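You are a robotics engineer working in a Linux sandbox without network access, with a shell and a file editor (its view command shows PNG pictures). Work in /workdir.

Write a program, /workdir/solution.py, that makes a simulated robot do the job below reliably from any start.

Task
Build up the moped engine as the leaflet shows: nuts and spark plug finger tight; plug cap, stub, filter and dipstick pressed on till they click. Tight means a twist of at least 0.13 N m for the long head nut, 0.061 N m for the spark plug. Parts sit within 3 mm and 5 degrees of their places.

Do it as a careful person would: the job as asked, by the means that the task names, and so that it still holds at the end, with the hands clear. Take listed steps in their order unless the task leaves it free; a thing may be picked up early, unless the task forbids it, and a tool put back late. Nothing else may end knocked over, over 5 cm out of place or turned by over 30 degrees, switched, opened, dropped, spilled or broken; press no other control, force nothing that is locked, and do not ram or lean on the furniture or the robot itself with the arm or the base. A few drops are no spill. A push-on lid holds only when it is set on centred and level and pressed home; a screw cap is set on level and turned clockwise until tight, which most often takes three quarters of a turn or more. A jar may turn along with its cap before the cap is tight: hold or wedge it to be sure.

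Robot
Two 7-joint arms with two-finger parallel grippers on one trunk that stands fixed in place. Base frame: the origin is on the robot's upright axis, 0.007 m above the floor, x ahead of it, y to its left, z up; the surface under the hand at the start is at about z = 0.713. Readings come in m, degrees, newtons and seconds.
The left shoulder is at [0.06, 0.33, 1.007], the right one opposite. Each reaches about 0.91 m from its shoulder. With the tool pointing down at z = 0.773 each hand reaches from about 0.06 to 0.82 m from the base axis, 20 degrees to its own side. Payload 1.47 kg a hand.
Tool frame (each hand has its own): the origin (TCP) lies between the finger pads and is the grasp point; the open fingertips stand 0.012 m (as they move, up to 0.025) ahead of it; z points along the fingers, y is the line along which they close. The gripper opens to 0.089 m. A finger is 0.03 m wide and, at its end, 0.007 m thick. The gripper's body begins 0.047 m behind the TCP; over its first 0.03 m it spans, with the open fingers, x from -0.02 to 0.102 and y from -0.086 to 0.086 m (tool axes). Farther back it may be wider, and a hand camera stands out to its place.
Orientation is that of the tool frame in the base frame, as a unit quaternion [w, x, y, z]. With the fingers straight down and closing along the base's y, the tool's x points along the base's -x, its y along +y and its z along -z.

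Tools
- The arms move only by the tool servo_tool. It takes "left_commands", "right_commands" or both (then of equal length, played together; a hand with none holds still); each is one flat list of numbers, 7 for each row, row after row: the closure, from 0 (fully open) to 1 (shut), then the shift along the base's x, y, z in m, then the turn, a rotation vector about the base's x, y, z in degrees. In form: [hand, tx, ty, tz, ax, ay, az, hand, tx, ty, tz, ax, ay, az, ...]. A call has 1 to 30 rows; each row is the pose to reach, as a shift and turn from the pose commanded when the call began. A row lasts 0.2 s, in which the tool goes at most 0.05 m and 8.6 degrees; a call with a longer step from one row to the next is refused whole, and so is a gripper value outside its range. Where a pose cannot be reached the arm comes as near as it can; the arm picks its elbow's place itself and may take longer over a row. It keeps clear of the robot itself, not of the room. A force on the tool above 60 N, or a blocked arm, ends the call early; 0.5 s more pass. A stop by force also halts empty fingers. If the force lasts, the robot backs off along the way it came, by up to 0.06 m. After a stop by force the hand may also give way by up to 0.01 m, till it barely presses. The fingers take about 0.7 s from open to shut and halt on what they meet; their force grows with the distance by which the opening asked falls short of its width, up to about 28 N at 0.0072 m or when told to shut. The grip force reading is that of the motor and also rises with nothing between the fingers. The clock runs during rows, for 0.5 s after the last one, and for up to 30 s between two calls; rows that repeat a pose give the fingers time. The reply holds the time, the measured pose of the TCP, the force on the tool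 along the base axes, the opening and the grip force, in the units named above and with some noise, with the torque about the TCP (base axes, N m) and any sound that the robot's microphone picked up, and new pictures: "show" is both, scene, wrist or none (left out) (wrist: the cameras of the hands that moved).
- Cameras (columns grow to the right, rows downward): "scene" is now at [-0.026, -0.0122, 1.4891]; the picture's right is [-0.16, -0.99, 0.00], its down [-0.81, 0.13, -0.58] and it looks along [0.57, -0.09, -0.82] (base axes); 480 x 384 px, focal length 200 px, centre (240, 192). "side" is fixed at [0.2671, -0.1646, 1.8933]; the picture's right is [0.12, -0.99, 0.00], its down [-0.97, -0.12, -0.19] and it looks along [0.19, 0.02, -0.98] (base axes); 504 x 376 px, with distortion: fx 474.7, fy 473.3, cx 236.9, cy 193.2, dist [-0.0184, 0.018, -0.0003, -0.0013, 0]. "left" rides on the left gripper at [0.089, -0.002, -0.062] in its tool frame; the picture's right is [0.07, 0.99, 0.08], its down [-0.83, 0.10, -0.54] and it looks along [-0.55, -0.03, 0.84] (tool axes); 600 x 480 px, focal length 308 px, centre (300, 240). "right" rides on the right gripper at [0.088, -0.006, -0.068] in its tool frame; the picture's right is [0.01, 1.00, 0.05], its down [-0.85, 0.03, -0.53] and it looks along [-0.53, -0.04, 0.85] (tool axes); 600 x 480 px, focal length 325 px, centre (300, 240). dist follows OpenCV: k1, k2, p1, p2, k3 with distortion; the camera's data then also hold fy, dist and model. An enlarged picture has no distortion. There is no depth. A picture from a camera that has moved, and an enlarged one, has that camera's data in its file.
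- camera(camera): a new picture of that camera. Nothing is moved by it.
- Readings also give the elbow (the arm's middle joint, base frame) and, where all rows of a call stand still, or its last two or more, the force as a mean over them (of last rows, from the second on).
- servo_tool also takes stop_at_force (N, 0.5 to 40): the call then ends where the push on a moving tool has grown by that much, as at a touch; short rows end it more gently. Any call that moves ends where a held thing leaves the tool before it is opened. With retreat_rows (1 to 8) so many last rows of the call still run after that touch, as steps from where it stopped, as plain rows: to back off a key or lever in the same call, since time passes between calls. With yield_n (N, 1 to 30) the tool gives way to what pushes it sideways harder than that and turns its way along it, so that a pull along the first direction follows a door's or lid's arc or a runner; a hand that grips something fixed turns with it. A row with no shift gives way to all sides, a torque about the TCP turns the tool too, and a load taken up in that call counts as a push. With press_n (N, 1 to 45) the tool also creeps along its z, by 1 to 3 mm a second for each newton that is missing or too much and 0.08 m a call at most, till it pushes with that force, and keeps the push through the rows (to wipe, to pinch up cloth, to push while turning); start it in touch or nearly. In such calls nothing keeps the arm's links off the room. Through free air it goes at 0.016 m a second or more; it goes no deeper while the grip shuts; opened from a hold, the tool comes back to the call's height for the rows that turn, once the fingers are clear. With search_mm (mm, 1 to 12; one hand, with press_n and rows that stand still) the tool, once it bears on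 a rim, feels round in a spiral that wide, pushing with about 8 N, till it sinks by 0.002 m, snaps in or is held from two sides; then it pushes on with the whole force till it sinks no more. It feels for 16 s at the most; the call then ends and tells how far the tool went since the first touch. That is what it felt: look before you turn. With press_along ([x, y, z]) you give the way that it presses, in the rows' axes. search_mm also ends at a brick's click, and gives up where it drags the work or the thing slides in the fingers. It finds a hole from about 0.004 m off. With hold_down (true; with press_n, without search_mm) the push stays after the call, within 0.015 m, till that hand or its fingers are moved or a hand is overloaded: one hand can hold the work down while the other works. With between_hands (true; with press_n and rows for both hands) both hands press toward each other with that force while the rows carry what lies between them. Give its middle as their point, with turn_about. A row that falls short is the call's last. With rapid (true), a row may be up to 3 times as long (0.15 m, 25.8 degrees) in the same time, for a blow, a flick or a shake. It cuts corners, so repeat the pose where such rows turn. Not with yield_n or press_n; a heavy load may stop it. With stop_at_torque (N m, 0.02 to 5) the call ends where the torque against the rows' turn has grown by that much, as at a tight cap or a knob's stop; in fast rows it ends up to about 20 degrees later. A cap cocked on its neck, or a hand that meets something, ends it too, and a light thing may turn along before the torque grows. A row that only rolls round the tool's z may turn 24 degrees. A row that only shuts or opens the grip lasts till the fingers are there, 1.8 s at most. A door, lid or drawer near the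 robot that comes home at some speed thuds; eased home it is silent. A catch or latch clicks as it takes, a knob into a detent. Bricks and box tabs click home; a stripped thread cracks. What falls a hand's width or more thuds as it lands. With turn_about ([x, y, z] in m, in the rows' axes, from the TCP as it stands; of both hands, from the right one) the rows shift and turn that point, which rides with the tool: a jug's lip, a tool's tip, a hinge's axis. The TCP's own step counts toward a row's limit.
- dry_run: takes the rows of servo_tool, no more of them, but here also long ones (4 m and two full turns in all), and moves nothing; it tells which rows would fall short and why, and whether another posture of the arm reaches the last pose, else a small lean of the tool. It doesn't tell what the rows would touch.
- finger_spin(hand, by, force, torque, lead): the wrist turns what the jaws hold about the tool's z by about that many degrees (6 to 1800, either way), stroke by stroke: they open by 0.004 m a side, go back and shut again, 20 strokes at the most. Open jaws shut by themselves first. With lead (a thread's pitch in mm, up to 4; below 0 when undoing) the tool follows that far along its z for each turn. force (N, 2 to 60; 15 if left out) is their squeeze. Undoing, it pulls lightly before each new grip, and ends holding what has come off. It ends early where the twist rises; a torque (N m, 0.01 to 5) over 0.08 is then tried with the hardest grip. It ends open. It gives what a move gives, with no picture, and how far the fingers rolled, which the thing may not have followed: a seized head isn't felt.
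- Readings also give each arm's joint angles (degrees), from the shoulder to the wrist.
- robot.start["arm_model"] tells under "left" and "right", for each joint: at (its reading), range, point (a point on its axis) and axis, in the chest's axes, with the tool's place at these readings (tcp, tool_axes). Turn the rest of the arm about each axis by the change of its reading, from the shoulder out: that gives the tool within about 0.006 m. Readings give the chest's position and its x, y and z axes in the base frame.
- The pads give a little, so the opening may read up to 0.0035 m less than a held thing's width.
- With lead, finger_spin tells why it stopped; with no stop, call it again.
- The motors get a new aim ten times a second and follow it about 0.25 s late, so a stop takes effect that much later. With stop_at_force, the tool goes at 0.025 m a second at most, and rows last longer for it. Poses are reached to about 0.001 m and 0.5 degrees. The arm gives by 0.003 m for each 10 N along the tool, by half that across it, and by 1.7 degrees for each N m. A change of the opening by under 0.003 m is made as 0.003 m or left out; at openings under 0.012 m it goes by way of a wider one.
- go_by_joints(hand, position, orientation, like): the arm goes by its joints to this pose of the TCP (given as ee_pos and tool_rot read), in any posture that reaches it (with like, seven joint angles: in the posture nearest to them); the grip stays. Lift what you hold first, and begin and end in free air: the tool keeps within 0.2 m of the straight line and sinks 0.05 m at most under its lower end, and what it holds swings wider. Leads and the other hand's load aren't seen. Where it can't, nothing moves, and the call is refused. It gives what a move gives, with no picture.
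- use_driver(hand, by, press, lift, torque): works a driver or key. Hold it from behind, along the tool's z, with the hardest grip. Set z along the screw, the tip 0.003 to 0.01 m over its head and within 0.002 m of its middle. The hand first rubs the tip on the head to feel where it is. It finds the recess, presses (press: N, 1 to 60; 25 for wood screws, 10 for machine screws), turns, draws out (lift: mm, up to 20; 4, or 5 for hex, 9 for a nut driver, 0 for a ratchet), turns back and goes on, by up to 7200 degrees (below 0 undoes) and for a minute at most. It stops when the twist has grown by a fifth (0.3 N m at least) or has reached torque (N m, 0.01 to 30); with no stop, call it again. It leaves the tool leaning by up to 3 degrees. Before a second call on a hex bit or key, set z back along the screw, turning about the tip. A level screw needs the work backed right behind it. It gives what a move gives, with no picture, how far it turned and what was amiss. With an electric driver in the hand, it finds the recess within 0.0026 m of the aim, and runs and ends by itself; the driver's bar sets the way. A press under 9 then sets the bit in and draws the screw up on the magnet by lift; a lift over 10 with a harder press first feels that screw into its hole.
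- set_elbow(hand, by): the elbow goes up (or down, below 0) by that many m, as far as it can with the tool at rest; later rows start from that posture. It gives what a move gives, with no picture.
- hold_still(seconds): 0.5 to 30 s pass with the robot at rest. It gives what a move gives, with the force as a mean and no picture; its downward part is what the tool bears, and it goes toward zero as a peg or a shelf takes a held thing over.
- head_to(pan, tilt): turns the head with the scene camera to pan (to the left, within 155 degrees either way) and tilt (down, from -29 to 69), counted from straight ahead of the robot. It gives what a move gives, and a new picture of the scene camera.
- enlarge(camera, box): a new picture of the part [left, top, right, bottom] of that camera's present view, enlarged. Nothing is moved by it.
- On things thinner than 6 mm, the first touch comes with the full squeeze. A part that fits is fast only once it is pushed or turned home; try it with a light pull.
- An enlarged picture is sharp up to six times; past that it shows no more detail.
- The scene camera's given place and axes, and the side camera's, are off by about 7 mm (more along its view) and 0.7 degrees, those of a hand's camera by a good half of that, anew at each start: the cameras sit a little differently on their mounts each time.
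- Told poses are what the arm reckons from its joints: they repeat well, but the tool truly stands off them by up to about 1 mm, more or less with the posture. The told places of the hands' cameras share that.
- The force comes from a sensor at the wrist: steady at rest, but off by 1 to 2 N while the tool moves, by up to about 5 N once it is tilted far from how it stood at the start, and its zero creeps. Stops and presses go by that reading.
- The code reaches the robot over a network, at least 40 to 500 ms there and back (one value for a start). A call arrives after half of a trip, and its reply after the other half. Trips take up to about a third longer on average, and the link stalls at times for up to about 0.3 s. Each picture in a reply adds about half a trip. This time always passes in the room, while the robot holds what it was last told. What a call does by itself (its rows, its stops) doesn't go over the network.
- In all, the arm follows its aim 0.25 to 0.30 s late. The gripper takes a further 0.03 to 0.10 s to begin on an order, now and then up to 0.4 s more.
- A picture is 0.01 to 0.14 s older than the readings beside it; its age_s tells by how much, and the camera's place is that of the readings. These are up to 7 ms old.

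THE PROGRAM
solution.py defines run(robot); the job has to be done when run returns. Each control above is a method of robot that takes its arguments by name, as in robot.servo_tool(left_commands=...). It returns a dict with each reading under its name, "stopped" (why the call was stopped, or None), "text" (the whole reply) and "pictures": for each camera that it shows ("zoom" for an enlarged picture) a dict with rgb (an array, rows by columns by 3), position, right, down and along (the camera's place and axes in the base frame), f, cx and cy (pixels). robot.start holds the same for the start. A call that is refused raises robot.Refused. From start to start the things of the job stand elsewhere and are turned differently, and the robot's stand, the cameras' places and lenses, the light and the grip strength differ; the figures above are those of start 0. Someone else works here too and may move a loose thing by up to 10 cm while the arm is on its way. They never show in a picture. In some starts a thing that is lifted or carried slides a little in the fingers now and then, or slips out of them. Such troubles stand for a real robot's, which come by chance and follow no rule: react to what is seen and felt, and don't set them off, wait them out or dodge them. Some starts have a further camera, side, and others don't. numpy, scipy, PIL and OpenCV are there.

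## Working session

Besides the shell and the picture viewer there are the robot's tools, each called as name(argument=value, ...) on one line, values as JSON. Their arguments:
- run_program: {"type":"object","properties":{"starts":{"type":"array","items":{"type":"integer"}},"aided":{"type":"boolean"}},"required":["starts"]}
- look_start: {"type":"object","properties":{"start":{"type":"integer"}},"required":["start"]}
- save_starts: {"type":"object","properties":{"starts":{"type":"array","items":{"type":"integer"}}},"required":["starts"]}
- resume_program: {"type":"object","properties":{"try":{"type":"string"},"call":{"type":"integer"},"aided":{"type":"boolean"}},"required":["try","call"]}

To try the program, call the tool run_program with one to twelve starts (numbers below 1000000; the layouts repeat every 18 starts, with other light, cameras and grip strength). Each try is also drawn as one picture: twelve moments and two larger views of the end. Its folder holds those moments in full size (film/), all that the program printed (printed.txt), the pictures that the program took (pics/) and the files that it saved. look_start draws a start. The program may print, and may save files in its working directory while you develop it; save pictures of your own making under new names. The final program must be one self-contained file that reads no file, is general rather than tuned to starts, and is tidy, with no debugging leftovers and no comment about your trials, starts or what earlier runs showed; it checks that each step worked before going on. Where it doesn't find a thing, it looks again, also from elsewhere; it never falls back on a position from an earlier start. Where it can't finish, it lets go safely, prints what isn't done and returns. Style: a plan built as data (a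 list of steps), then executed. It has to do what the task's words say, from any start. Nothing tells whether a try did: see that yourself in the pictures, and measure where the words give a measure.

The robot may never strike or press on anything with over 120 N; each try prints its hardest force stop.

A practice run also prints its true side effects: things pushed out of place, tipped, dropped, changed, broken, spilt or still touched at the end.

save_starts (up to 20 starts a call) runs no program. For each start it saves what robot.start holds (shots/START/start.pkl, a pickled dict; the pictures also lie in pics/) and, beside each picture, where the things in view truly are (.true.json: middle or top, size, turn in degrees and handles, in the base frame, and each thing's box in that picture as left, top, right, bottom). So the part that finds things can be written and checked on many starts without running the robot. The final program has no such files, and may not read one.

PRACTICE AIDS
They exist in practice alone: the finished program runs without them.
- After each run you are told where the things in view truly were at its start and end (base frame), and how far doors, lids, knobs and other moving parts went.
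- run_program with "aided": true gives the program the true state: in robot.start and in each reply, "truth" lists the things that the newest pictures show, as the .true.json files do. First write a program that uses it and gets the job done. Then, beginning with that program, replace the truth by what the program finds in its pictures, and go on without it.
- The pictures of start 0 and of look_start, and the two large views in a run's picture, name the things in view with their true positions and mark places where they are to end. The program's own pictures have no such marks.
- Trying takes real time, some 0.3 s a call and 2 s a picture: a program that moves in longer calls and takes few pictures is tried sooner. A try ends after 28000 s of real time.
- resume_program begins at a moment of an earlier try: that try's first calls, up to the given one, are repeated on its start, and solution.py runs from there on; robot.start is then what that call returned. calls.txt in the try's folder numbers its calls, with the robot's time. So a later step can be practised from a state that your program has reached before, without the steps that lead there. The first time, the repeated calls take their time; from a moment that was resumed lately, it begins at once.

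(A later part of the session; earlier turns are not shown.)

View /workdir/tmp/a.png

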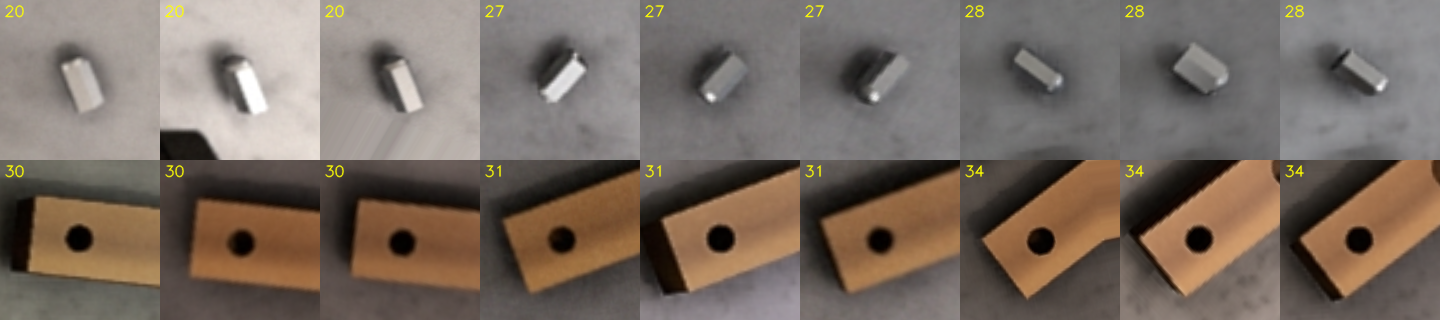

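```bash
cd /workdir && ls -la . src dev data | head -120 && wc -l src/*.py dev/*.py
```

```text
.:
total 52
drwxr-xr-x 10 agent agent 4096 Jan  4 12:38 .
drwxr-xr-x 22 root  root  4096 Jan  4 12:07 ..
drwxr-xr-x  2 agent agent 4096 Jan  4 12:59 data
drwxr-xr-x  2 agent agent 4096 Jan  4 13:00 dev
drwxr-xr-x  2 agent agent 4096 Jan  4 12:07 pics
drwxr-xr-x 28 agent agent 4096 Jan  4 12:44 runs
drwxr-xr-x 30 agent agent 4096 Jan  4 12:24 shots
-rw-r--r--  1 agent agent 6952 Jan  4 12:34 solution.py
drwxr-xr-x  2 agent agent 4096 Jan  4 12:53 src
drwxr-xr-x  3 agent agent 4096 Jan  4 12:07 start0
drwxr-xr-x  2 agent agent 4096 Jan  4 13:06 tmp

data:
total 2077368
drwxr-xr-x  2 agent agent      4096 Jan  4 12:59 .
drwxr-xr-x 10 agent agent      4096 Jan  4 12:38 ..
-rw-r--r--  1 agent agent    829510 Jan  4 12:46 cal.pkl
-rw-r--r--  1 agent agent      3427 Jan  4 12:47 engine.pkl
-rw-r--r--  1 agent agent      3039 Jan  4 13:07 parts_18.pkl
-rw-r--r--  1 agent agent      3039 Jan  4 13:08 parts_19.pkl
-rw-r--r--  1 agent agent      3039 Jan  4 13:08 parts_20.pkl
-rw-r--r--  1 agent agent      3039 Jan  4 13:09 parts_21.pkl
-rw-r--r--  1 agent agent      3039 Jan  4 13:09 parts_22.pkl
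-rw-r--r--  1 agent agent      3039 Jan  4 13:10 parts_23.pkl
-rw-r--r--  1 agent agent      3039 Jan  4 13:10 parts_24.pkl
-rw-r--r--  1 agent agent      3039 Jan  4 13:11 parts_25.pkl
-rw-r--r--  1 agent agent      3039 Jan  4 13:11 parts_26.pkl
-rw-r--r--  1 agent agent      3039 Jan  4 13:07 parts_27.pkl
-rw-r--r--  1 agent agent      3039 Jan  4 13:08 parts_28.pkl
-rw-r--r--  1 agent agent      3039 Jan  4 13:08 parts_29.pkl
-rw-r--r--  1 agent agent      3039 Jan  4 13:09 parts_30.pkl
-rw-r--r--  1 agent agent      3039 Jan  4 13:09 parts_31.pkl
-rw-r--r--  1 agent agent      3039 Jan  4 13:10 parts_32.pkl
-rw-r--r--  1 agent agent      3039 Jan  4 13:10 parts_33.pkl
-rw-r--r--  1 agent agent      3039 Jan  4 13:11 parts_34.pkl
-rw-r--r--  1 agent agent      3039 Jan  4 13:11 parts_35.pkl
-rw-r--r--  1 agent agent  61761934 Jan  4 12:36 survey_18.pkl
-rw-r--r--  1 agent agent  58303067 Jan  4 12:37 survey_19.pkl
-rw-r--r--  1 agent agent  61762243 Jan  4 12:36 survey_20.pkl
-rw-r--r--  1 agent agent  59167766 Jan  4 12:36 survey_21.pkl
-rw-r--r--  1 agent agent  67815001 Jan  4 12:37 survey_22.pkl
-rw-r--r--  1 agent agent  64356862 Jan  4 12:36 survey_23.pkl
-rw-r--r--  1 agent agent  64356137 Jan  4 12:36 survey_24.pkl
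-rw-r--r--  1 agent agent  66085552 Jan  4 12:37 survey_25.pkl
-rw-r--r--  1 agent agent  67814987 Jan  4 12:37 survey_26.pkl
-rw-r--r--  1 agent agent  64356071 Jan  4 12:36 survey_27.pkl
-rw-r--r--  1 agent agent  66085250 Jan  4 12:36 survey_28.pkl
-rw-r--r--  1 agent agent  70409868 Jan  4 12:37 survey_29.pkl
-rw-r--r--  1 agent agent  68679683 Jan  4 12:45 survey_30.pkl
-rw-r--r--  1 agent agent  67814855 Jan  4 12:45 survey_31.pkl
-rw-r--r--  1 agent agent  64356493 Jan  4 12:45 survey_32.pkl
-rw-r--r--  1 agent agent  67815291 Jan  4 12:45 survey_33.pkl
-rw-r--r--  1 agent agent  69544424 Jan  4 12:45 survey_34.pkl
-rw-r--r--  1 agent agent  65221281 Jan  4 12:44 survey_35.pkl
-rw-r--r--  1 agent agent  17246608 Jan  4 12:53 wide_18.pkl
-rw-r--r--  1 agent agent  17246618 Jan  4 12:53 wide_19.pkl
-rw-r--r--  1 agent agent  17247104 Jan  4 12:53 wide_20.pkl
-rw-r--r--  1 agent agent  17246610 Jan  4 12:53 wide_21.pkl
-rw-r--r--  1 agent agent  17246614 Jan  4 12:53 wide_22.pkl
-rw-r--r--  1 agent agent  17247366 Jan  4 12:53 wide_23.pkl
-rw-r--r--  1 agent agent  17246611 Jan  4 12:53 wide_24.pkl
-rw-r--r--  1 agent agent  17246769 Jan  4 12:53 wide_25.pkl
-rw-r--r--  1 agent agent  17246617 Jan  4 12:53 wide_26.pkl
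-rw-r--r--  1 agent agent  17246599 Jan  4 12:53 wide_27.pkl
-rw-r--r--  1 agent agent  17246622 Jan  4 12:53 wide_28.pkl
-rw-r--r--  1 agent agent  17247579 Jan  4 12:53 wide_29.pkl
-rw-r--r--  1 agent agent  17246613 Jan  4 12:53 wide_30.pkl
-rw-r--r--  1 agent agent  17246612 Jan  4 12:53 wide_31.pkl
-rw-r--r--  1 agent agent  17247067 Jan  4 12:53 wide_32.pkl
-rw-r--r--  1 agent agent  17247076 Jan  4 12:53 wide_33.pkl
-rw-r--r--  1 agent agent  17246614 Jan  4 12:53 wide_34.pkl
-rw-r--r--  1 agent agent  17247538 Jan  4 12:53 wide_35.pkl
-rw-r--r--  1 agent agent  44110662 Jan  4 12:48 zoom_air_filter.pkl
-rw-r--r--  1 agent agent  40651477 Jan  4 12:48 zoom_base_gasket.pkl
-rw-r--r--  1 agent agent  40651635 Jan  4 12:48 zoom_copper_head_gasket.pkl
-rw-r--r--  1 agent agent  35462533 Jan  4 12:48 zoom_cylinder_head.pkl
-rw-r--r--  1 agent agent    865085 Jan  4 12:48 zoom_dipstick_block.pkl
-rw-r--r--  1 agent agent   3459768 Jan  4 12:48 zoom_drilled_wooden_block.pkl
-rw-r--r--  1 agent agent  38057258 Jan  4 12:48 zoom_finned_cylinder_barrel.pkl
-rw-r--r--  1 agent agent   4324497 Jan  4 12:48 zoom_gasket_rest.pkl
-rw-r--r--  1 agent agent  33732549 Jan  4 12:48 zoom_intake_stub.pkl
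-rw-r--r--  1 agent agent 154810192 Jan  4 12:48 zoom_long_head_nut.pkl
-rw-r--r--  1 agent agent   6054789 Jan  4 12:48 zoom_oil_dipstick.pkl
-rw-r--r--  1 agent agent  37192192 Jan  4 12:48 zoom_spark_plug.pkl
-rw-r--r--  1 agent agent  44110935 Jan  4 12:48 zoom_spark_plug_cap.pkl
-rw-r--r--  1 agent agent 156536279 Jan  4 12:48 zoom_thick_washer.pkl

dev:
total 60
drwxr-xr-x  2 agent agent 4096 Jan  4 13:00 .
drwxr-xr-x 10 agent agent 4096 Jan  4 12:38 ..
-rw-r--r--  1 agent agent 2852 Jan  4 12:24 base0.py
-rw-r--r--  1 agent agent 3420 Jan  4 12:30 cal0.py
-rw-r--r--  1 agent agent 2383 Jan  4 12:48 fitparts.py
-rw-r--r--  1 agent agent 2080 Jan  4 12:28 kin0.py
-rw-r--r--  1 agent agent 2424 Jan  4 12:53 load.py
-rwxr-xr-x  1 agent agent  143 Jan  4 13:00 par.sh
-rw-r--r--  1 agent agent 5913 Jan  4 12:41 shapefit.py
-rw-r--r--  1 agent agent  659 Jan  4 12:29 sheet.py
-rw-r--r--  1 agent agent 1514 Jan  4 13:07 t_find.py
-rw-r--r--  1 agent agent 1239 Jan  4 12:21 truth.py
-rw-r--r--  1 agent agent 5415 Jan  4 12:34 x_survey.py

src:
total 60
drwxr-xr-x  2 agent agent  4096 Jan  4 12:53 .
drwxr-xr-x 10 agent agent  4096 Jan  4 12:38 ..
-rw-r--r--  1 agent agent  1537 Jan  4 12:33 10_geometry.py
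-rw-r--r--  1 agent agent  5843 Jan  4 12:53 20_shapes.py
-rw-r--r--  1 agent agent  8371 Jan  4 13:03 30_views.py
-rw-r--r--  1 agent agent  5353 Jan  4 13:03 35_fitting.py
-rw-r--r--  1 agent agent  4460 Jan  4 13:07 40_parts.py
-rw-r--r--  1 agent agent 10342 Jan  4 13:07 50_bench.py
   65 src/10_geometry.py
  117 src/20_shapes.py
  172 src/30_views.py
   96 src/35_fitting.py
   81 src/40_parts.py
  185 src/50_bench.py
   51 dev/base0.py
   54 dev/cal0.py
   34 dev/fitparts.py
   36 dev/kin0.py
   37 dev/load.py
   62 dev/shapefit.py
   11 dev/sheet.py
   14 dev/t_find.py
   23 dev/truth.py
   76 dev/x_survey.py
 1114 total
```

```bash
cd /workdir && cat src/10_geometry.py src/20_shapes.py src/30_views.py
```

```text
import itertools
from collections import namedtuple
from functools import cached_property

import cv2
import numpy as np
from numpy.linalg import inv, norm
from scipy import ndimage
from scipy.optimize import least_squares
from scipy.spatial.transform import Rotation

MM = 0.001
X, Y, Z = np.eye(3)


class Trouble(Exception):
    """An action did not work out; the step that it belongs to may be tried again."""


# ---------------------------------------------------------------- poses (4 x 4 matrices)

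def unit(v):
    v = np.asarray(v, float)
    return v / np.maximum(norm(v, axis=-1, keepdims=True), 1e-12)


def pose(axes=np.eye(3), origin=(0, 0, 0)):
    T = np.eye(4)
    T[:3, :3], T[:3, 3] = axes, origin
    return T


def shift(*by):
    return pose(origin=np.ravel(by))


def turn(axis, degrees):
    return pose(Rotation.from_rotvec(unit(axis) * degrees, degrees=True).as_matrix())


def about(point, T):
    """The motion T, taken about a point instead of the origin."""
    return shift(point) @ T @ shift(-np.asarray(point))


def apply(T, points):
    return np.asarray(points) @ T[:3, :3].T + T[:3, 3]


def turn_between(A, B):
    """Rotation vector (degrees, base axes) that takes pose A's axes to pose B's."""
    return Rotation.from_matrix(B[..., :3, :3] @ np.swapaxes(A[..., :3, :3], -1, -2)).as_rotvec(degrees=True)


def angle(a, b):
    return np.degrees(np.arccos(np.clip(np.sum(unit(a) * unit(b), axis=-1), -1, 1)))


def heading(v):
    return np.degrees(np.arctan2(v[1], v[0]))


DOWN = turn(Y, 180)


# ---------------------------------------------------------------- shapes

def disc(radius, z, sides=32, at=(0, 0)):
    a = (np.arange(sides) + 0.5) * 2 * np.pi / sides
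    return np.c_[at[0] + radius * np.cos(a), at[1] + radius * np.sin(a), np.full(sides, z)]


def slab(length, width, z, corner=0, at=(0, 0)):
    """Outline of a rectangle with rounded corners."""
    ring = disc(1, z, 20 if corner else 4)
    ring[:, :2] = at + corner * ring[:, :2] + np.sign(ring[:, :2]) * (length / 2 - corner, width / 2 - corner)
    return ring


def lathe(*profile, sides=32, at=(0, 0)):
    """A solid is a stack of convex outlines; this one is turned from (radius, height) pairs."""
    return np.array([disc(r, z, sides, at) for r, z in profile])


def block(length, width, low, high, corner=0, at=(0, 0)):
    return np.array([slab(length, width, z, corner, at) for z in (low, high)])


def beyond_corner(a, b):
    return np.hypot(np.maximum(a, 0), np.maximum(b, 0)) + np.minimum(np.maximum(a, b), 0)


class Shape:
    """Solids whose edges show, bulk that only hides and blocks, and flat marks such as the mouths of holes."""

    def __init__(self, solids=(), bulk=(), marks=(), size=1.0):
        solids, bulk, marks = ([size * s for s in group] for group in (solids, bulk, marks))
        edges = [e for s in solids for e in self.solid_edges(s)] + [self.mark_edges(m) for m in marks]
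        edges = np.concatenate([np.stack(e, -2).reshape(-1, 4, 3) for e in edges] + [np.zeros((0, 4, 3))])
        self.tail, self.head, self.one_side, self.other_side = edges.transpose(1, 0, 2)
        bend = angle(self.one_side, self.other_side)
        self.is_mark = np.arange(len(edges)) >= len(edges) - sum(map(len, marks))
        self.is_crease = (bend > 38) | self.is_mark
        self.pieces = [s[i:i + 2] for s in solids + bulk for i in range(len(s) - 1)
                       if norm(s[i].mean(0) - s[i + 1].mean(0)) > 1e-5]
        self.corners = np.concatenate([p.reshape(-1, 3) for p in self.pieces])
        self.middle = (self.corners.min(0) + self.corners.max(0)) / 2
        self.radius = norm(self.corners - self.middle, axis=1).max()

    @staticmethod
    def faces(solid):
        """Outward normals of the bottom, of each band of sides, and of the top."""
        ahead = np.roll(solid, -1, 1) - solid
        up = np.broadcast_to(unit(np.cross(solid[0], ahead[0]).sum(0)), solid[:1].shape)
        return np.concatenate([-up, unit(np.cross(ahead[:-1], np.diff(solid, axis=0))), up])

    def solid_edges(self, solid):
        faces = self.faces(solid)
        return [(solid, np.roll(solid, -1, 1), faces[:-1], faces[1:]),
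                (solid[:-1], solid[1:], np.roll(faces[1:-1], 1, 1), faces[1:-1])]

    def mark_edges(self, ring):
        up = self.faces(ring[None])[-1]
        return ring, np.roll(ring, -1, 0), up, up

    @cached_property
    def planes(self):
        normals, offsets = [], []
        for piece in self.pieces:
            bottom, sides, top = self.faces(piece)
            normals.append(np.r_[bottom[:1], sides, top[:1]])
            offsets.append(np.sum(normals[-1] * np.r_[piece[0, :1], piece[0], piece[1, :1]], 1))
        return np.concatenate(normals), np.concatenate(offsets), np.cumsum([0] + [len(n) for n in normals[:-1]])

    @cached_property
    def boxes(self):
        """Each piece wrapped in a box with rounded corners: its centre, axes, half sizes and corner radius."""
        boxes = []
        for piece in self.pieces:
            across, up = unit(piece[0, 0] - piece[0, -1]), unit(piece[1].mean(0) - piece[0].mean(0))
            centre, axes = piece.mean((0, 1)), np.c_[np.cross(across, up), across, up]
            extent = abs((piece.reshape(-1, 3) - centre) @ axes)
            corner = (extent.max(0)[:2].sum() - extent[:, :2].sum(1).max()) / (2 - np.sqrt(2))
            boxes.append((centre, axes, extent.max(0), corner))
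        return boxes

    def distance(self, points):
        least = np.full(len(points), np.inf)
        for centre, axes, half, corner in self.boxes:
            x, y, z = (abs((points - centre) @ axes) - half).T
            least = np.minimum(least, beyond_corner(beyond_corner(x + corner, y + corner) - corner, z))
        return least

    def hides(self, points, eye, margin=-0.12 * MM):
        """Which of the points lie in or behind the shape, grown by the margin, as seen from the eye."""
        hidden = norm(np.cross(self.middle - eye, unit(points - eye)), axis=1) < self.radius + margin
        if not hidden.any():
            return hidden
        normals, offsets, firsts = self.planes
        outside = points[hidden] @ normals.T - offsets - margin
        rate = (eye - points[hidden]) @ normals.T
        crossing = -outside / np.where(abs(rate) < 1e-12, 1e-12, rate)
        enters = np.maximum.reduceat(np.where(rate < 0, crossing, 0), firsts, axis=1)
        leaves = np.minimum.reduceat(np.where(rate >= 0, crossing, 1), firsts, axis=1)
        hidden[hidden] = (np.maximum(enters, 0) < leaves).any(1)
        return hidden

    def contour(self, eye, count):
        """Evenly spread points on the edges that show from the eye: the points and their edges' directions."""
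        sight = eye - self.tail
        one, other = np.sum(self.one_side * sight, 1) > 0, np.sum(self.other_side * sight, 1) > 0
        span = self.head - self.tail
        length = norm(np.cross(span, unit(sight)), axis=1) * ((one != other) | (one & self.is_crease))
        length *= 1 + self.is_mark
        ends = np.cumsum(length + 1e-15)
        along = (np.arange(count) + 0.5) / count * ends[-1]
        edge = np.searchsorted(ends, along)
        points = self.head[edge] - span[edge] * ((ends[edge] - along) / (length[edge] + 1e-15))[:, None]
        seen = ~self.hides(points, eye)
        return points[seen], unit(span[edge[seen]])


# ---------------------------------------------------------------- pictures

def told_pose(picture):
    axes = np.array([picture["right"], picture["down"], picture["along"]]).T
    return pose(Rotation.from_matrix(axes).as_matrix(), picture["position"])


def sample(image, pixels):
    """Image values at (column, row) positions, whatever the layout of these."""
    flat = np.nan_to_num(pixels.reshape(-1, 2) - 0.5).clip(-9, 9999).astype(np.float32)
    padded = np.pad(flat, ((0, 1024 - len(flat) % 1024), (0, 0))).reshape(-1, 1024, 2)
    values = cv2.remap(image, padded, None, cv2.INTER_LINEAR, borderMode=cv2.BORDER_REPLICATE)
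    return values.reshape(-1, *image.shape[2:])[:len(flat)].reshape(pixels.shape[:-1] + image.shape[2:])


def edge_field(tones, grain=0.008):
    """Edge direction as a doubled angle, of length 1 on a clear edge and near 0 on plain ground."""
    du, dv = (cv2.Scharr(tones, cv2.CV_32F, *order, scale=1 / 32) for order in ((1, 0), (0, 1)))
    uu, vv, uv = (cv2.transform(product, np.ones((1, 3))) for product in (du * du, dv * dv, du * dv))
    power = uu + vv + max(9 * np.median((uu + vv)[::4, ::4]), grain ** 2)
    return np.dstack([(uu - vv) / power, 2 * uv / power])


class View:
    """A picture, its camera's pose, and the things that ride in front of that camera."""

    def __init__(self, picture, camera, screens=()):
        self.rgb, self.f, self.centre = picture["rgb"], picture["f"], np.array([picture["cx"], picture["cy"]])
        self.size = np.array(self.rgb.shape[1::-1])
        self.camera, self.screens, self.blurs, self.ground = camera, list(screens), {}, None

    @property
    def eye(self):
        return self.camera[:3, 3]

    @property
    def lens(self):
        """Takes an offset from the eye to homogeneous array indices."""
        return self.camera[:3, :3] @ [[self.f, 0, 0], [0, self.f, 0], [*self.centre - 0.5, 1]]

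    def project(self, points):
        local = (points - self.eye) @ self.camera[:3, :3]
        return self.centre + self.f * local[..., :2] / np.maximum(local[..., 2:], 1e-3)

    def rays(self, pixels):
        return unit(np.c_[(pixels - self.centre) / self.f, np.ones(len(pixels))]) @ self.camera[:3, :3].T

    def pixel_size(self, point):
        return max((point - self.eye) @ self.camera[:3, 2], 1e-3) / self.f

    def sees(self, points, screens=()):
        pixels = self.project(points)
        seen = ((pixels > 2) & (pixels < self.size - 2)).all(1)
        for group, margin in ((self.screens, 0.6 * MM), (screens, -0.4 * MM)):
            for thing in group:
                seen[seen] = ~thing.hides(points[seen], self.eye, margin)
        return seen

    def cover(self, things):
        """A picture that is 1 on these things and 0 elsewhere."""
        mask = np.zeros(self.rgb.shape[:2], np.uint8)
        for thing in things:
            for piece in thing.shape.pieces:
                corners = self.project(apply(thing.pose, piece.reshape(-1, 3))).clip(-9999, 9999)
                cv2.fillConvexPoly(mask, cv2.convexHull(corners.astype(np.int32)), 1)
        return mask

    def without_print(self, width):
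        """This view with dark marks of up to that angular width wiped off bright ground."""
        rgb = cv2.morphologyEx(self.rgb, cv2.MORPH_CLOSE, np.ones((int(width * self.f) | 1,) * 2))
        return View(dict(rgb=rgb, f=self.f, cx=self.centre[0], cy=self.centre[1]), self.camera, self.screens)

    def flatten(self, image, cells):
        """An image of this view, laid onto a flat grid of points."""
        rows, columns = np.array(cells.shape[:2]) - 1
        origin = cells[0, 0]
        frame = np.c_[(cells[0, -1] - origin) / columns, (cells[-1, 0] - origin) / rows, origin - self.eye]
        return cv2.warpPerspective(image, self.lens.T @ frame, (columns + 1, rows + 1),
                                   flags=cv2.INTER_LINEAR | cv2.WARP_INVERSE_MAP)

    @cached_property
    def smooth(self):
        return cv2.GaussianBlur(self.rgb.astype(np.float32), (0, 0), 0.8)

    @cached_property
    def grain(self):
        return max(1.0, 2 * np.median(norm(np.diff(self.smooth[::4], axis=1), axis=2)))

    @cached_property
    def tones(self):
        """Lightness and two colour differences, scaled so that an edge counts alike in light and shade."""
        red, green, blue = np.log(self.smooth + 40).transpose(2, 0, 1)
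        return np.dstack([(red + green + blue) / 3, 1.3 * (red - green), (red + green) / 2 - blue])

    @cached_property
    def edges(self):
        return edge_field(self.tones)

    def blurred_edges(self, pixels):
        level = round(2 * np.log2(np.clip(pixels, 0.5, 30)))
        if level not in self.blurs:
            self.blurs[level] = cv2.GaussianBlur(self.edges, (0, 0), 2 ** (level / 2))
        return self.blurs[level]


def track_features(views):
    """Spots that several views show: for each sighting its spot, its view and its ray in the camera."""
    sift = cv2.SIFT_create(1500, contrastThreshold=0.008, enable_precise_upscale=True)
    pixels, looks = [], []
    for view in views:
        keys, look = sift.detectAndCompute(cv2.cvtColor(view.rgb, cv2.COLOR_RGB2GRAY), None)
        at = np.array([k.pt for k in keys]) + 0.5
        clear = view.sees(view.eye + view.rays(at))
        pixels.append(at[clear])
        looks.append(np.sqrt(look[clear] / look[clear].sum(1, keepdims=True)))
    links = []
    for i, j in itertools.combinations(range(len(views)), 2):
        pairs = cv2.BFMatcher().knnMatch(looks[i], looks[j], k=2)
        a, b, doubt = np.array([(m.queryIdx, m.trainIdx, m.distance / (n.distance + 1e-9)) for m, n in pairs]).T
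        a, b = a.astype(int), b.astype(int)
        ray_a, ray_b, base = views[i].rays(pixels[i][a]), views[j].rays(pixels[j][b]), views[j].eye - views[i].eye
        across = np.cross(ray_a, ray_b)
        depths = [np.sum(np.cross(base, r) * across, 1) / (np.sum(across ** 2, 1) + 1e-9) for r in (ray_b, ray_a)]
        good = (doubt < 0.82) & (abs(unit(across) @ base) < 0.03) & (np.min(depths, 0) > 0.15)
        links += [(d, (i, m), (j, n)) for d, m, n in zip(doubt[good], a[good], b[good])]
    group = {}
    for _, a, b in sorted(links):
        one, other = group.get(a, (a,)), group.get(b, (b,))
        if not {v for v, _ in one} & {v for v, _ in other}:
            group.update(dict.fromkeys(one + other, one + other))
    rows = np.array([(spot, v, *(pixels[v][k] - views[v].centre) / views[v].f, 1)
                     for spot, sightings in enumerate(sorted(set(group.values()))) for v, k in sightings])
    return rows[:, 0].astype(int), rows[:, 1].astype(int), unit(rows[:, 2:])


def calibrate(views):
    """The correction to a hand camera's pose under which its views agree, and the spots that they show."""
    spot, index, ray = track_features(views)
    cameras = np.array([v.camera for v in views])
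    spread = np.array([4 * MM, 4 * MM, 15 * MM, 0.01, 0.01, 0.01])

    def correction(x):
        return pose(Rotation.from_rotvec(x[3:]).as_matrix(), x[:3])

    def meet(x, use):
        at = (cameras @ correction(x))[index]
        sight = np.einsum("nij,nj->ni", at[:, :3, :3], ray)
        across = (np.eye(3) - sight[:, :, None] * sight[:, None]) * (use + 1e-6)[:, None, None]
        firsts = np.flatnonzero(np.diff(spot, prepend=-1))
        spots = np.linalg.solve(np.add.reduceat(across, firsts) + 1e-15 * np.eye(3),
                                np.add.reduceat(across @ at[:, :3, 3:], firsts))[..., 0]
        return (unit(spots[spot] - at[:, :3, 3]) - sight) * views[0].f, spots

    def cost(x, use, soft):
        miss = meet(x, use)[0][use]
        return np.r_[(miss / np.sqrt(1 + np.sum(miss ** 2, 1, keepdims=True) / soft ** 2)).ravel(), 0.3 * x / spread]

    x = np.zeros(6)
    for soft in (8, 3, 1.2, 0.7):
        use = np.ones(len(spot), bool)
        for _ in range(4):
            miss = norm(meet(x, use)[0], axis=1) * use
            use &= (miss < 2 * soft) | (miss < ndimage.maximum(miss, spot, spot))
            use &= np.bincount(spot, use)[spot] > 1
        x = least_squares(cost, x, x_scale=spread, args=(use, soft), max_nfev=30).x
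    miss, spots = meet(x, use)
    sound = np.bincount(spot, use & (norm(miss, axis=1) < 0.7)) > 1
    if sound.sum() < 60:
        raise Trouble("the hand camera's pictures do not agree")
    return correction(x), spots[sound]
```

```bash
cd /workdir && cat src/35_fitting.py src/40_parts.py
```

```text
# ---------------------------------------------------------------- fitting shapes to pictures

Fit = namedtuple("Fit", "pose score growth")


def outline(shape, T, view, count, screens=()):
    """Points of a shape's edges that a view shows: in the base frame, in pixels, and the edges' normals there."""
    points, directions = shape.contour(apply(inv(T), view.eye), count)
    points, directions = apply(T, points), directions @ T[:3, :3].T
    seen = view.sees(points, screens)
    points, pixels = points[seen], view.project(points[seen])
    along = unit(view.project(points + 0.1 * MM * directions[seen]) - pixels)
    return points, pixels, along[:, ::-1] * (1, -1)


def nearest_edges(view, pixels, normals, reach):
    """How far along each normal the picture has an edge (pixels), and how clear that edge is (0 to 1)."""
    step = max(0.6, reach / 12)
    offsets = np.arange(-np.ceil(reach / step) - 2, np.ceil(reach / step) + 3) * step
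    across = pixels[:, None] + offsets[:, None] * normals[:, None]
    aside = np.linspace(-3, 3, 5)[:, None, None, None] * (normals[:, None, ::-1] * (1, -1))
    profile = sample(view.smooth, across + aside).mean(0)
    slope = norm(profile[:, 2:] - profile[:, :-2], axis=2) / (2 * step)
    before, here, after = slope[:, :-2], slope[:, 1:-1], slope[:, 2:]
    clarity = here ** 2 / (here ** 2 + view.grain ** 2)
    merit = clarity * here ** 0.4 * np.exp(-1.5 * (offsets[2:-2] / reach) ** 2) * ((here >= before) & (here > after))
    best = np.arange(len(pixels)), merit.argmax(1)
    vertex = (after - before)[best] / np.maximum(2 * (2 * here - before - after)[best], 1e-9)
    return offsets[2:-2][best[1]] + step * vertex.clip(-1, 1), clarity[best] * (merit[best] > 0)


def doubled(normals):
    return np.c_[normals[:, 0] ** 2 - normals[:, 1] ** 2, 2 * normals[:, 0] * normals[:, 1]]


def agreement(view, pixels, normals):
    """For each point, how well the picture's edges run the way that the normals ask (-1 to 1)."""
    return np.sum(sample(view.edges, pixels) * doubled(normals), 1)


def likeness(shape, T, views, screens=()):
    """The share of a shape's edges that the views bear out; little counts if most of it is hidden."""
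    values = np.concatenate([agreement(v, *outline(shape, T, v, 300, screens)[1:]) for v in views])
    return values.sum() / max(len(values), 50 * len(views))


def refine(shape, T, views, slack, reach=2.5 * MM, screens=(), axes=np.eye(3), growth=0.0, count=300):
    """Moves a shape onto the pictures' edges. Slack is how far it may shift (mm) and turn (degrees) by the axes."""
    spread = np.r_[np.multiply(slack[:3], MM), np.radians(slack[3:]), growth]
    moved, size = np.zeros(7), 1.0
    for window in np.r_[reach, np.geomspace(reach, 0.45 * MM, 6), 0.45 * MM]:
        centre, rows, misses = apply(T, shape.middle), [np.eye(7)], [-moved]
        for view in views:
            points, pixels, normals = outline(shape, T, view, count, screens)
            if len(points) < 3:
                continue
            span = max(window / view.pixel_size(centre), 1.8)
            miss, clarity = nearest_edges(view, pixels, normals, span)
            motions = [*axes.T[:, None], *np.cross(axes.T[:, None], points - centre), points - T[:3, 3]]
            rates = np.array([np.sum((view.project(points + 1e-5 * m) - pixels) * normals, 1) / 1e-5 for m in motions])
            noise = np.hypot(0.8, 0.25 * MM / view.pixel_size(centre))
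            weight = np.sqrt(clarity / (1 + (3 * miss / span) ** 2)) / noise
            rows.append(rates.T * spread * weight[:, None])
            misses.append(miss * weight)
        step = np.linalg.lstsq(np.concatenate(rows), np.concatenate(misses), rcond=None)[0]
        moved += step
        step = step * spread
        size *= 1 + step[6]
        change = pose(Rotation.from_rotvec(axes @ step[3:6]).as_matrix(), axes @ step[:3])
        T = about(centre, change) @ T @ pose(np.eye(3) * (1 + step[6]))
    return Fit(pose(T[:3, :3] / size, T[:3, 3]), likeness(shape, T, views, screens), size)


def search(shape, poses, offsets, views, blur, screens=(), count=90):
    """Tries each pose at each offset; returns the poses at their best offsets as fits, the likeliest first."""
    scores, counted = np.zeros((len(poses), len(offsets))), np.zeros(len(poses))
    for view in views:
        field = view.blurred_edges(blur / view.pixel_size(poses[0][:3, 3]))
        lens = view.lens
        moves = (offsets @ lens).T.astype(np.float32)
        for k, T in enumerate(poses):
            points, _, normals = outline(shape, T, view, count, screens)
            if len(points):
                u, v, w = (m[:, None] + p for m, p in zip(moves, ((points - view.eye) @ lens).T.astype(np.float32)))
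                found = cv2.remap(field, u / w, v / w, cv2.INTER_NEAREST).reshape(len(offsets), -1)
                scores[k] += found @ doubled(normals).ravel().astype(np.float32)
                counted[k] += len(points)
    scores /= np.maximum(counted, 0.2 * count * len(views))[:, None]
    return [Fit(shift(offsets[scores[k].argmax()]) @ poses[k], scores[k].max(), 1) for k in np.argsort(-scores.max(1))]


def grid(reach, step, axes=(X, Y)):
    line = np.arange(-round(reach / step), round(reach / step) + 1) * step
    return np.array(list(itertools.product(line, repeat=len(axes)))) @ np.array(axes)


# ---------------------------------------------------------------- the kit (mm, at its nominal size)

STUDS = [(-24, -22), (24, 22), (-24, 22), (24, -22)]
STUD_TOP, DECK, CASE_TOP = 208, 98, 90
INTAKE, OIL_HOLE = (86, 0), (140, 0)


def holes(bore, radius, z):
    return [disc(bore, z, 48)] + [disc(radius, z, at=stud) for stud in STUDS]


ENGINE = dict(
    solids=[block(235.5, 140.3, 0, 4, at=(57.5, 0)), block(122, 65.3, 89, CASE_TOP, at=(95, 0)),
            block(68.4, 61.5, 85, 99), lathe((17.8, DECK), (17.8, 142.4), (17.2, 143.4)),
            *(lathe((2.7, DECK), (2.7, 192), (3, 192), (3, 206.4), (2, STUD_TOP), sides=16, at=s) for s in STUDS)],
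    bulk=[block(202, 63, 4, 89, at=(61, 0)),
          apply(shift(0, 0, 50) @ turn(X, 90), lathe((38, -52), (38, 53), (33, 58)))],
    marks=[disc(11.9, CASE_TOP, at=INTAKE), disc(4.3, CASE_TOP, at=OIL_HOLE),
           *(disc(4.9, 6, 16, (x, y)) for x in (-48, 163.2) for y in (-58, 58))])

# hue: None for bare metal; period: the turn (degrees) after which it looks alike, 0 if it is round;
# ring: radius and height of the round edge that gives it away when it stands; face: those of a circle of its hue;
# rests: the ways it may be found, as its tilt and the height of what it rests on.
Kind = namedtuple("Kind", "name hue period ring face rests drawing")

BASE_GASKET = Kind("base gasket", 175, 180, (20, 1.5), (24, 1.5), [(0, 16), (0, 0)], dict(
    solids=[block(68.1, 58.1, 0, 1.5, 5.3)], marks=holes(20, 4, 1.5)))
HEAD_GASKET = Kind("copper head gasket", 43, 180, (20, 1.5), (24, 1.5), [(0, 16), (0, 0)], dict(
    solids=[block(64.1, 58.1, 0, 1.5, 5.3)], marks=holes(20, 4, 1.5)))
BARREL = Kind("cylinder barrel", None, 180, (19.6, 66), (25, 66), [(0, 0)], dict(
    solids=[block(96.2, 60.1, 61, 62.9, 11.6)], bulk=[block(62, 60, 0, 66, 5.4), block(95, 59.5, 10, 61, 12)],
    marks=[*holes(19.6, 3.9, 66), slab(62.2, 60.1, 66, 5.4)]))
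HEAD = Kind("cylinder head", None, 180, (7, 21), (14, 21), [(0, 0)], dict(
    solids=[block(2.3, w, 8, 32, at=(s * x, 0)) for s in (-1, 1) for x, w in ((36.5, 55), (41.5, 51), (46.5, 45.4))],
    bulk=[block(66, 60, 0, 21, 6), block(95.4, 60, 2, 5, 10)],
    marks=[*holes(7, 3.7, 21), slab(66.1, 60.1, 21, 6), slab(95.6, 60.1, 5, 10)]))
WASHER = Kind("washer", 62, 0, (7.65, 4), (6, 4), [(0, 16), (0, 0)], dict(
    solids=[lathe((7.65, 0), (7.65, 4))], marks=[disc(4.1, 4)]))
NUT = Kind("head nut", None, 60, (6.8, 22), (2, 13), [(90, 0), (0, 0)], dict(
    solids=[lathe((7.5, 0), (7.5, 22.1), sides=6), lathe((6.15, 22.1), (6.15, 23.9), (3.5, 26.5))],
    marks=[disc(3.3, 0)[::-1]]))
PLUG = Kind("spark plug", None, 0, (6, 59), (2, 42), [(95, 0), (0, 0), (0, 6)], dict(
    solids=[lathe((5.6, 0), (6.5, 1), (6.5, 13), (9.5, 13), (9.5, 16)), lathe((6, 24), (6, 59), (2.7, 59), (2.7, 66))],
    bulk=[lathe((10, 16), (10, 24))]))
CAP = Kind("plug cap", 20, 0, (7, 43), (4, 22), [(90, 0), (0, 0)], dict(
    solids=[lathe((10.2, 0), (10.2, 29.8), (7.5, 34), (7.5, 41.8), (6, 44))], marks=[disc(8, 0)[::-1]]))
DIPSTICK = Kind("dipstick", 238, 0, (10, 48), (4, 40), [(90, 0), (0, 6)], dict(
    solids=[lathe((2.4, 0), (3.45, 2), (3.45, 18.6), (4.75, 21.9), (4.75, 30), (10.6, 30), (10.6, 47.2), (9, 49))]))
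STUB = Kind("intake stub", None, 0, (6.9, 29), (14, 19), [(0, 0), (0, 6)], dict(
    solids=[lathe((11.5, 0), (11.5, 9.6), (18, 9.6), (18, 19.4), (9.9, 19.4), (9.9, 25), (8.8, 29))],
    marks=[disc(6.9, 29)]))
FILTER = Kind("air filter", None, 0, (21.9, 46), (10, 46), [(0, 0)], dict(
    solids=[lathe((14, 0), (14, 15.4), (21.9, 15.4), (21.9, 46))]))

LEAFLET = dict(solids=[apply(turn(Y, 25), block(3, 420, 0, 310))], bulk=[block(190, 420, 0, 3, at=(95, 0))])


class Thing:
    """Something in the room: its shape and where it was last seen. A part has a kind, too."""

    def __init__(self, shape, at, kind=None):
        self.shape, self.pose, self.kind = shape, at, kind

    @property
    def middle(self):
        return apply(self.pose, self.shape.middle)

    def distance(self, points):
        return self.shape.distance(apply(inv(self.pose), points))

    def hides(self, points, eye, margin):
        back = inv(self.pose)
        return self.shape.hides(apply(back, points), apply(back, eye), margin)


def resting(shape, tilt):
    """The pose of a shape that rests, so tilted, with its middle over the origin."""
    T = turn(Y, tilt) @ shift(-shape.middle)
    return shift(-Z * apply(T, shape.corners)[:, 2].min()) @ T
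```

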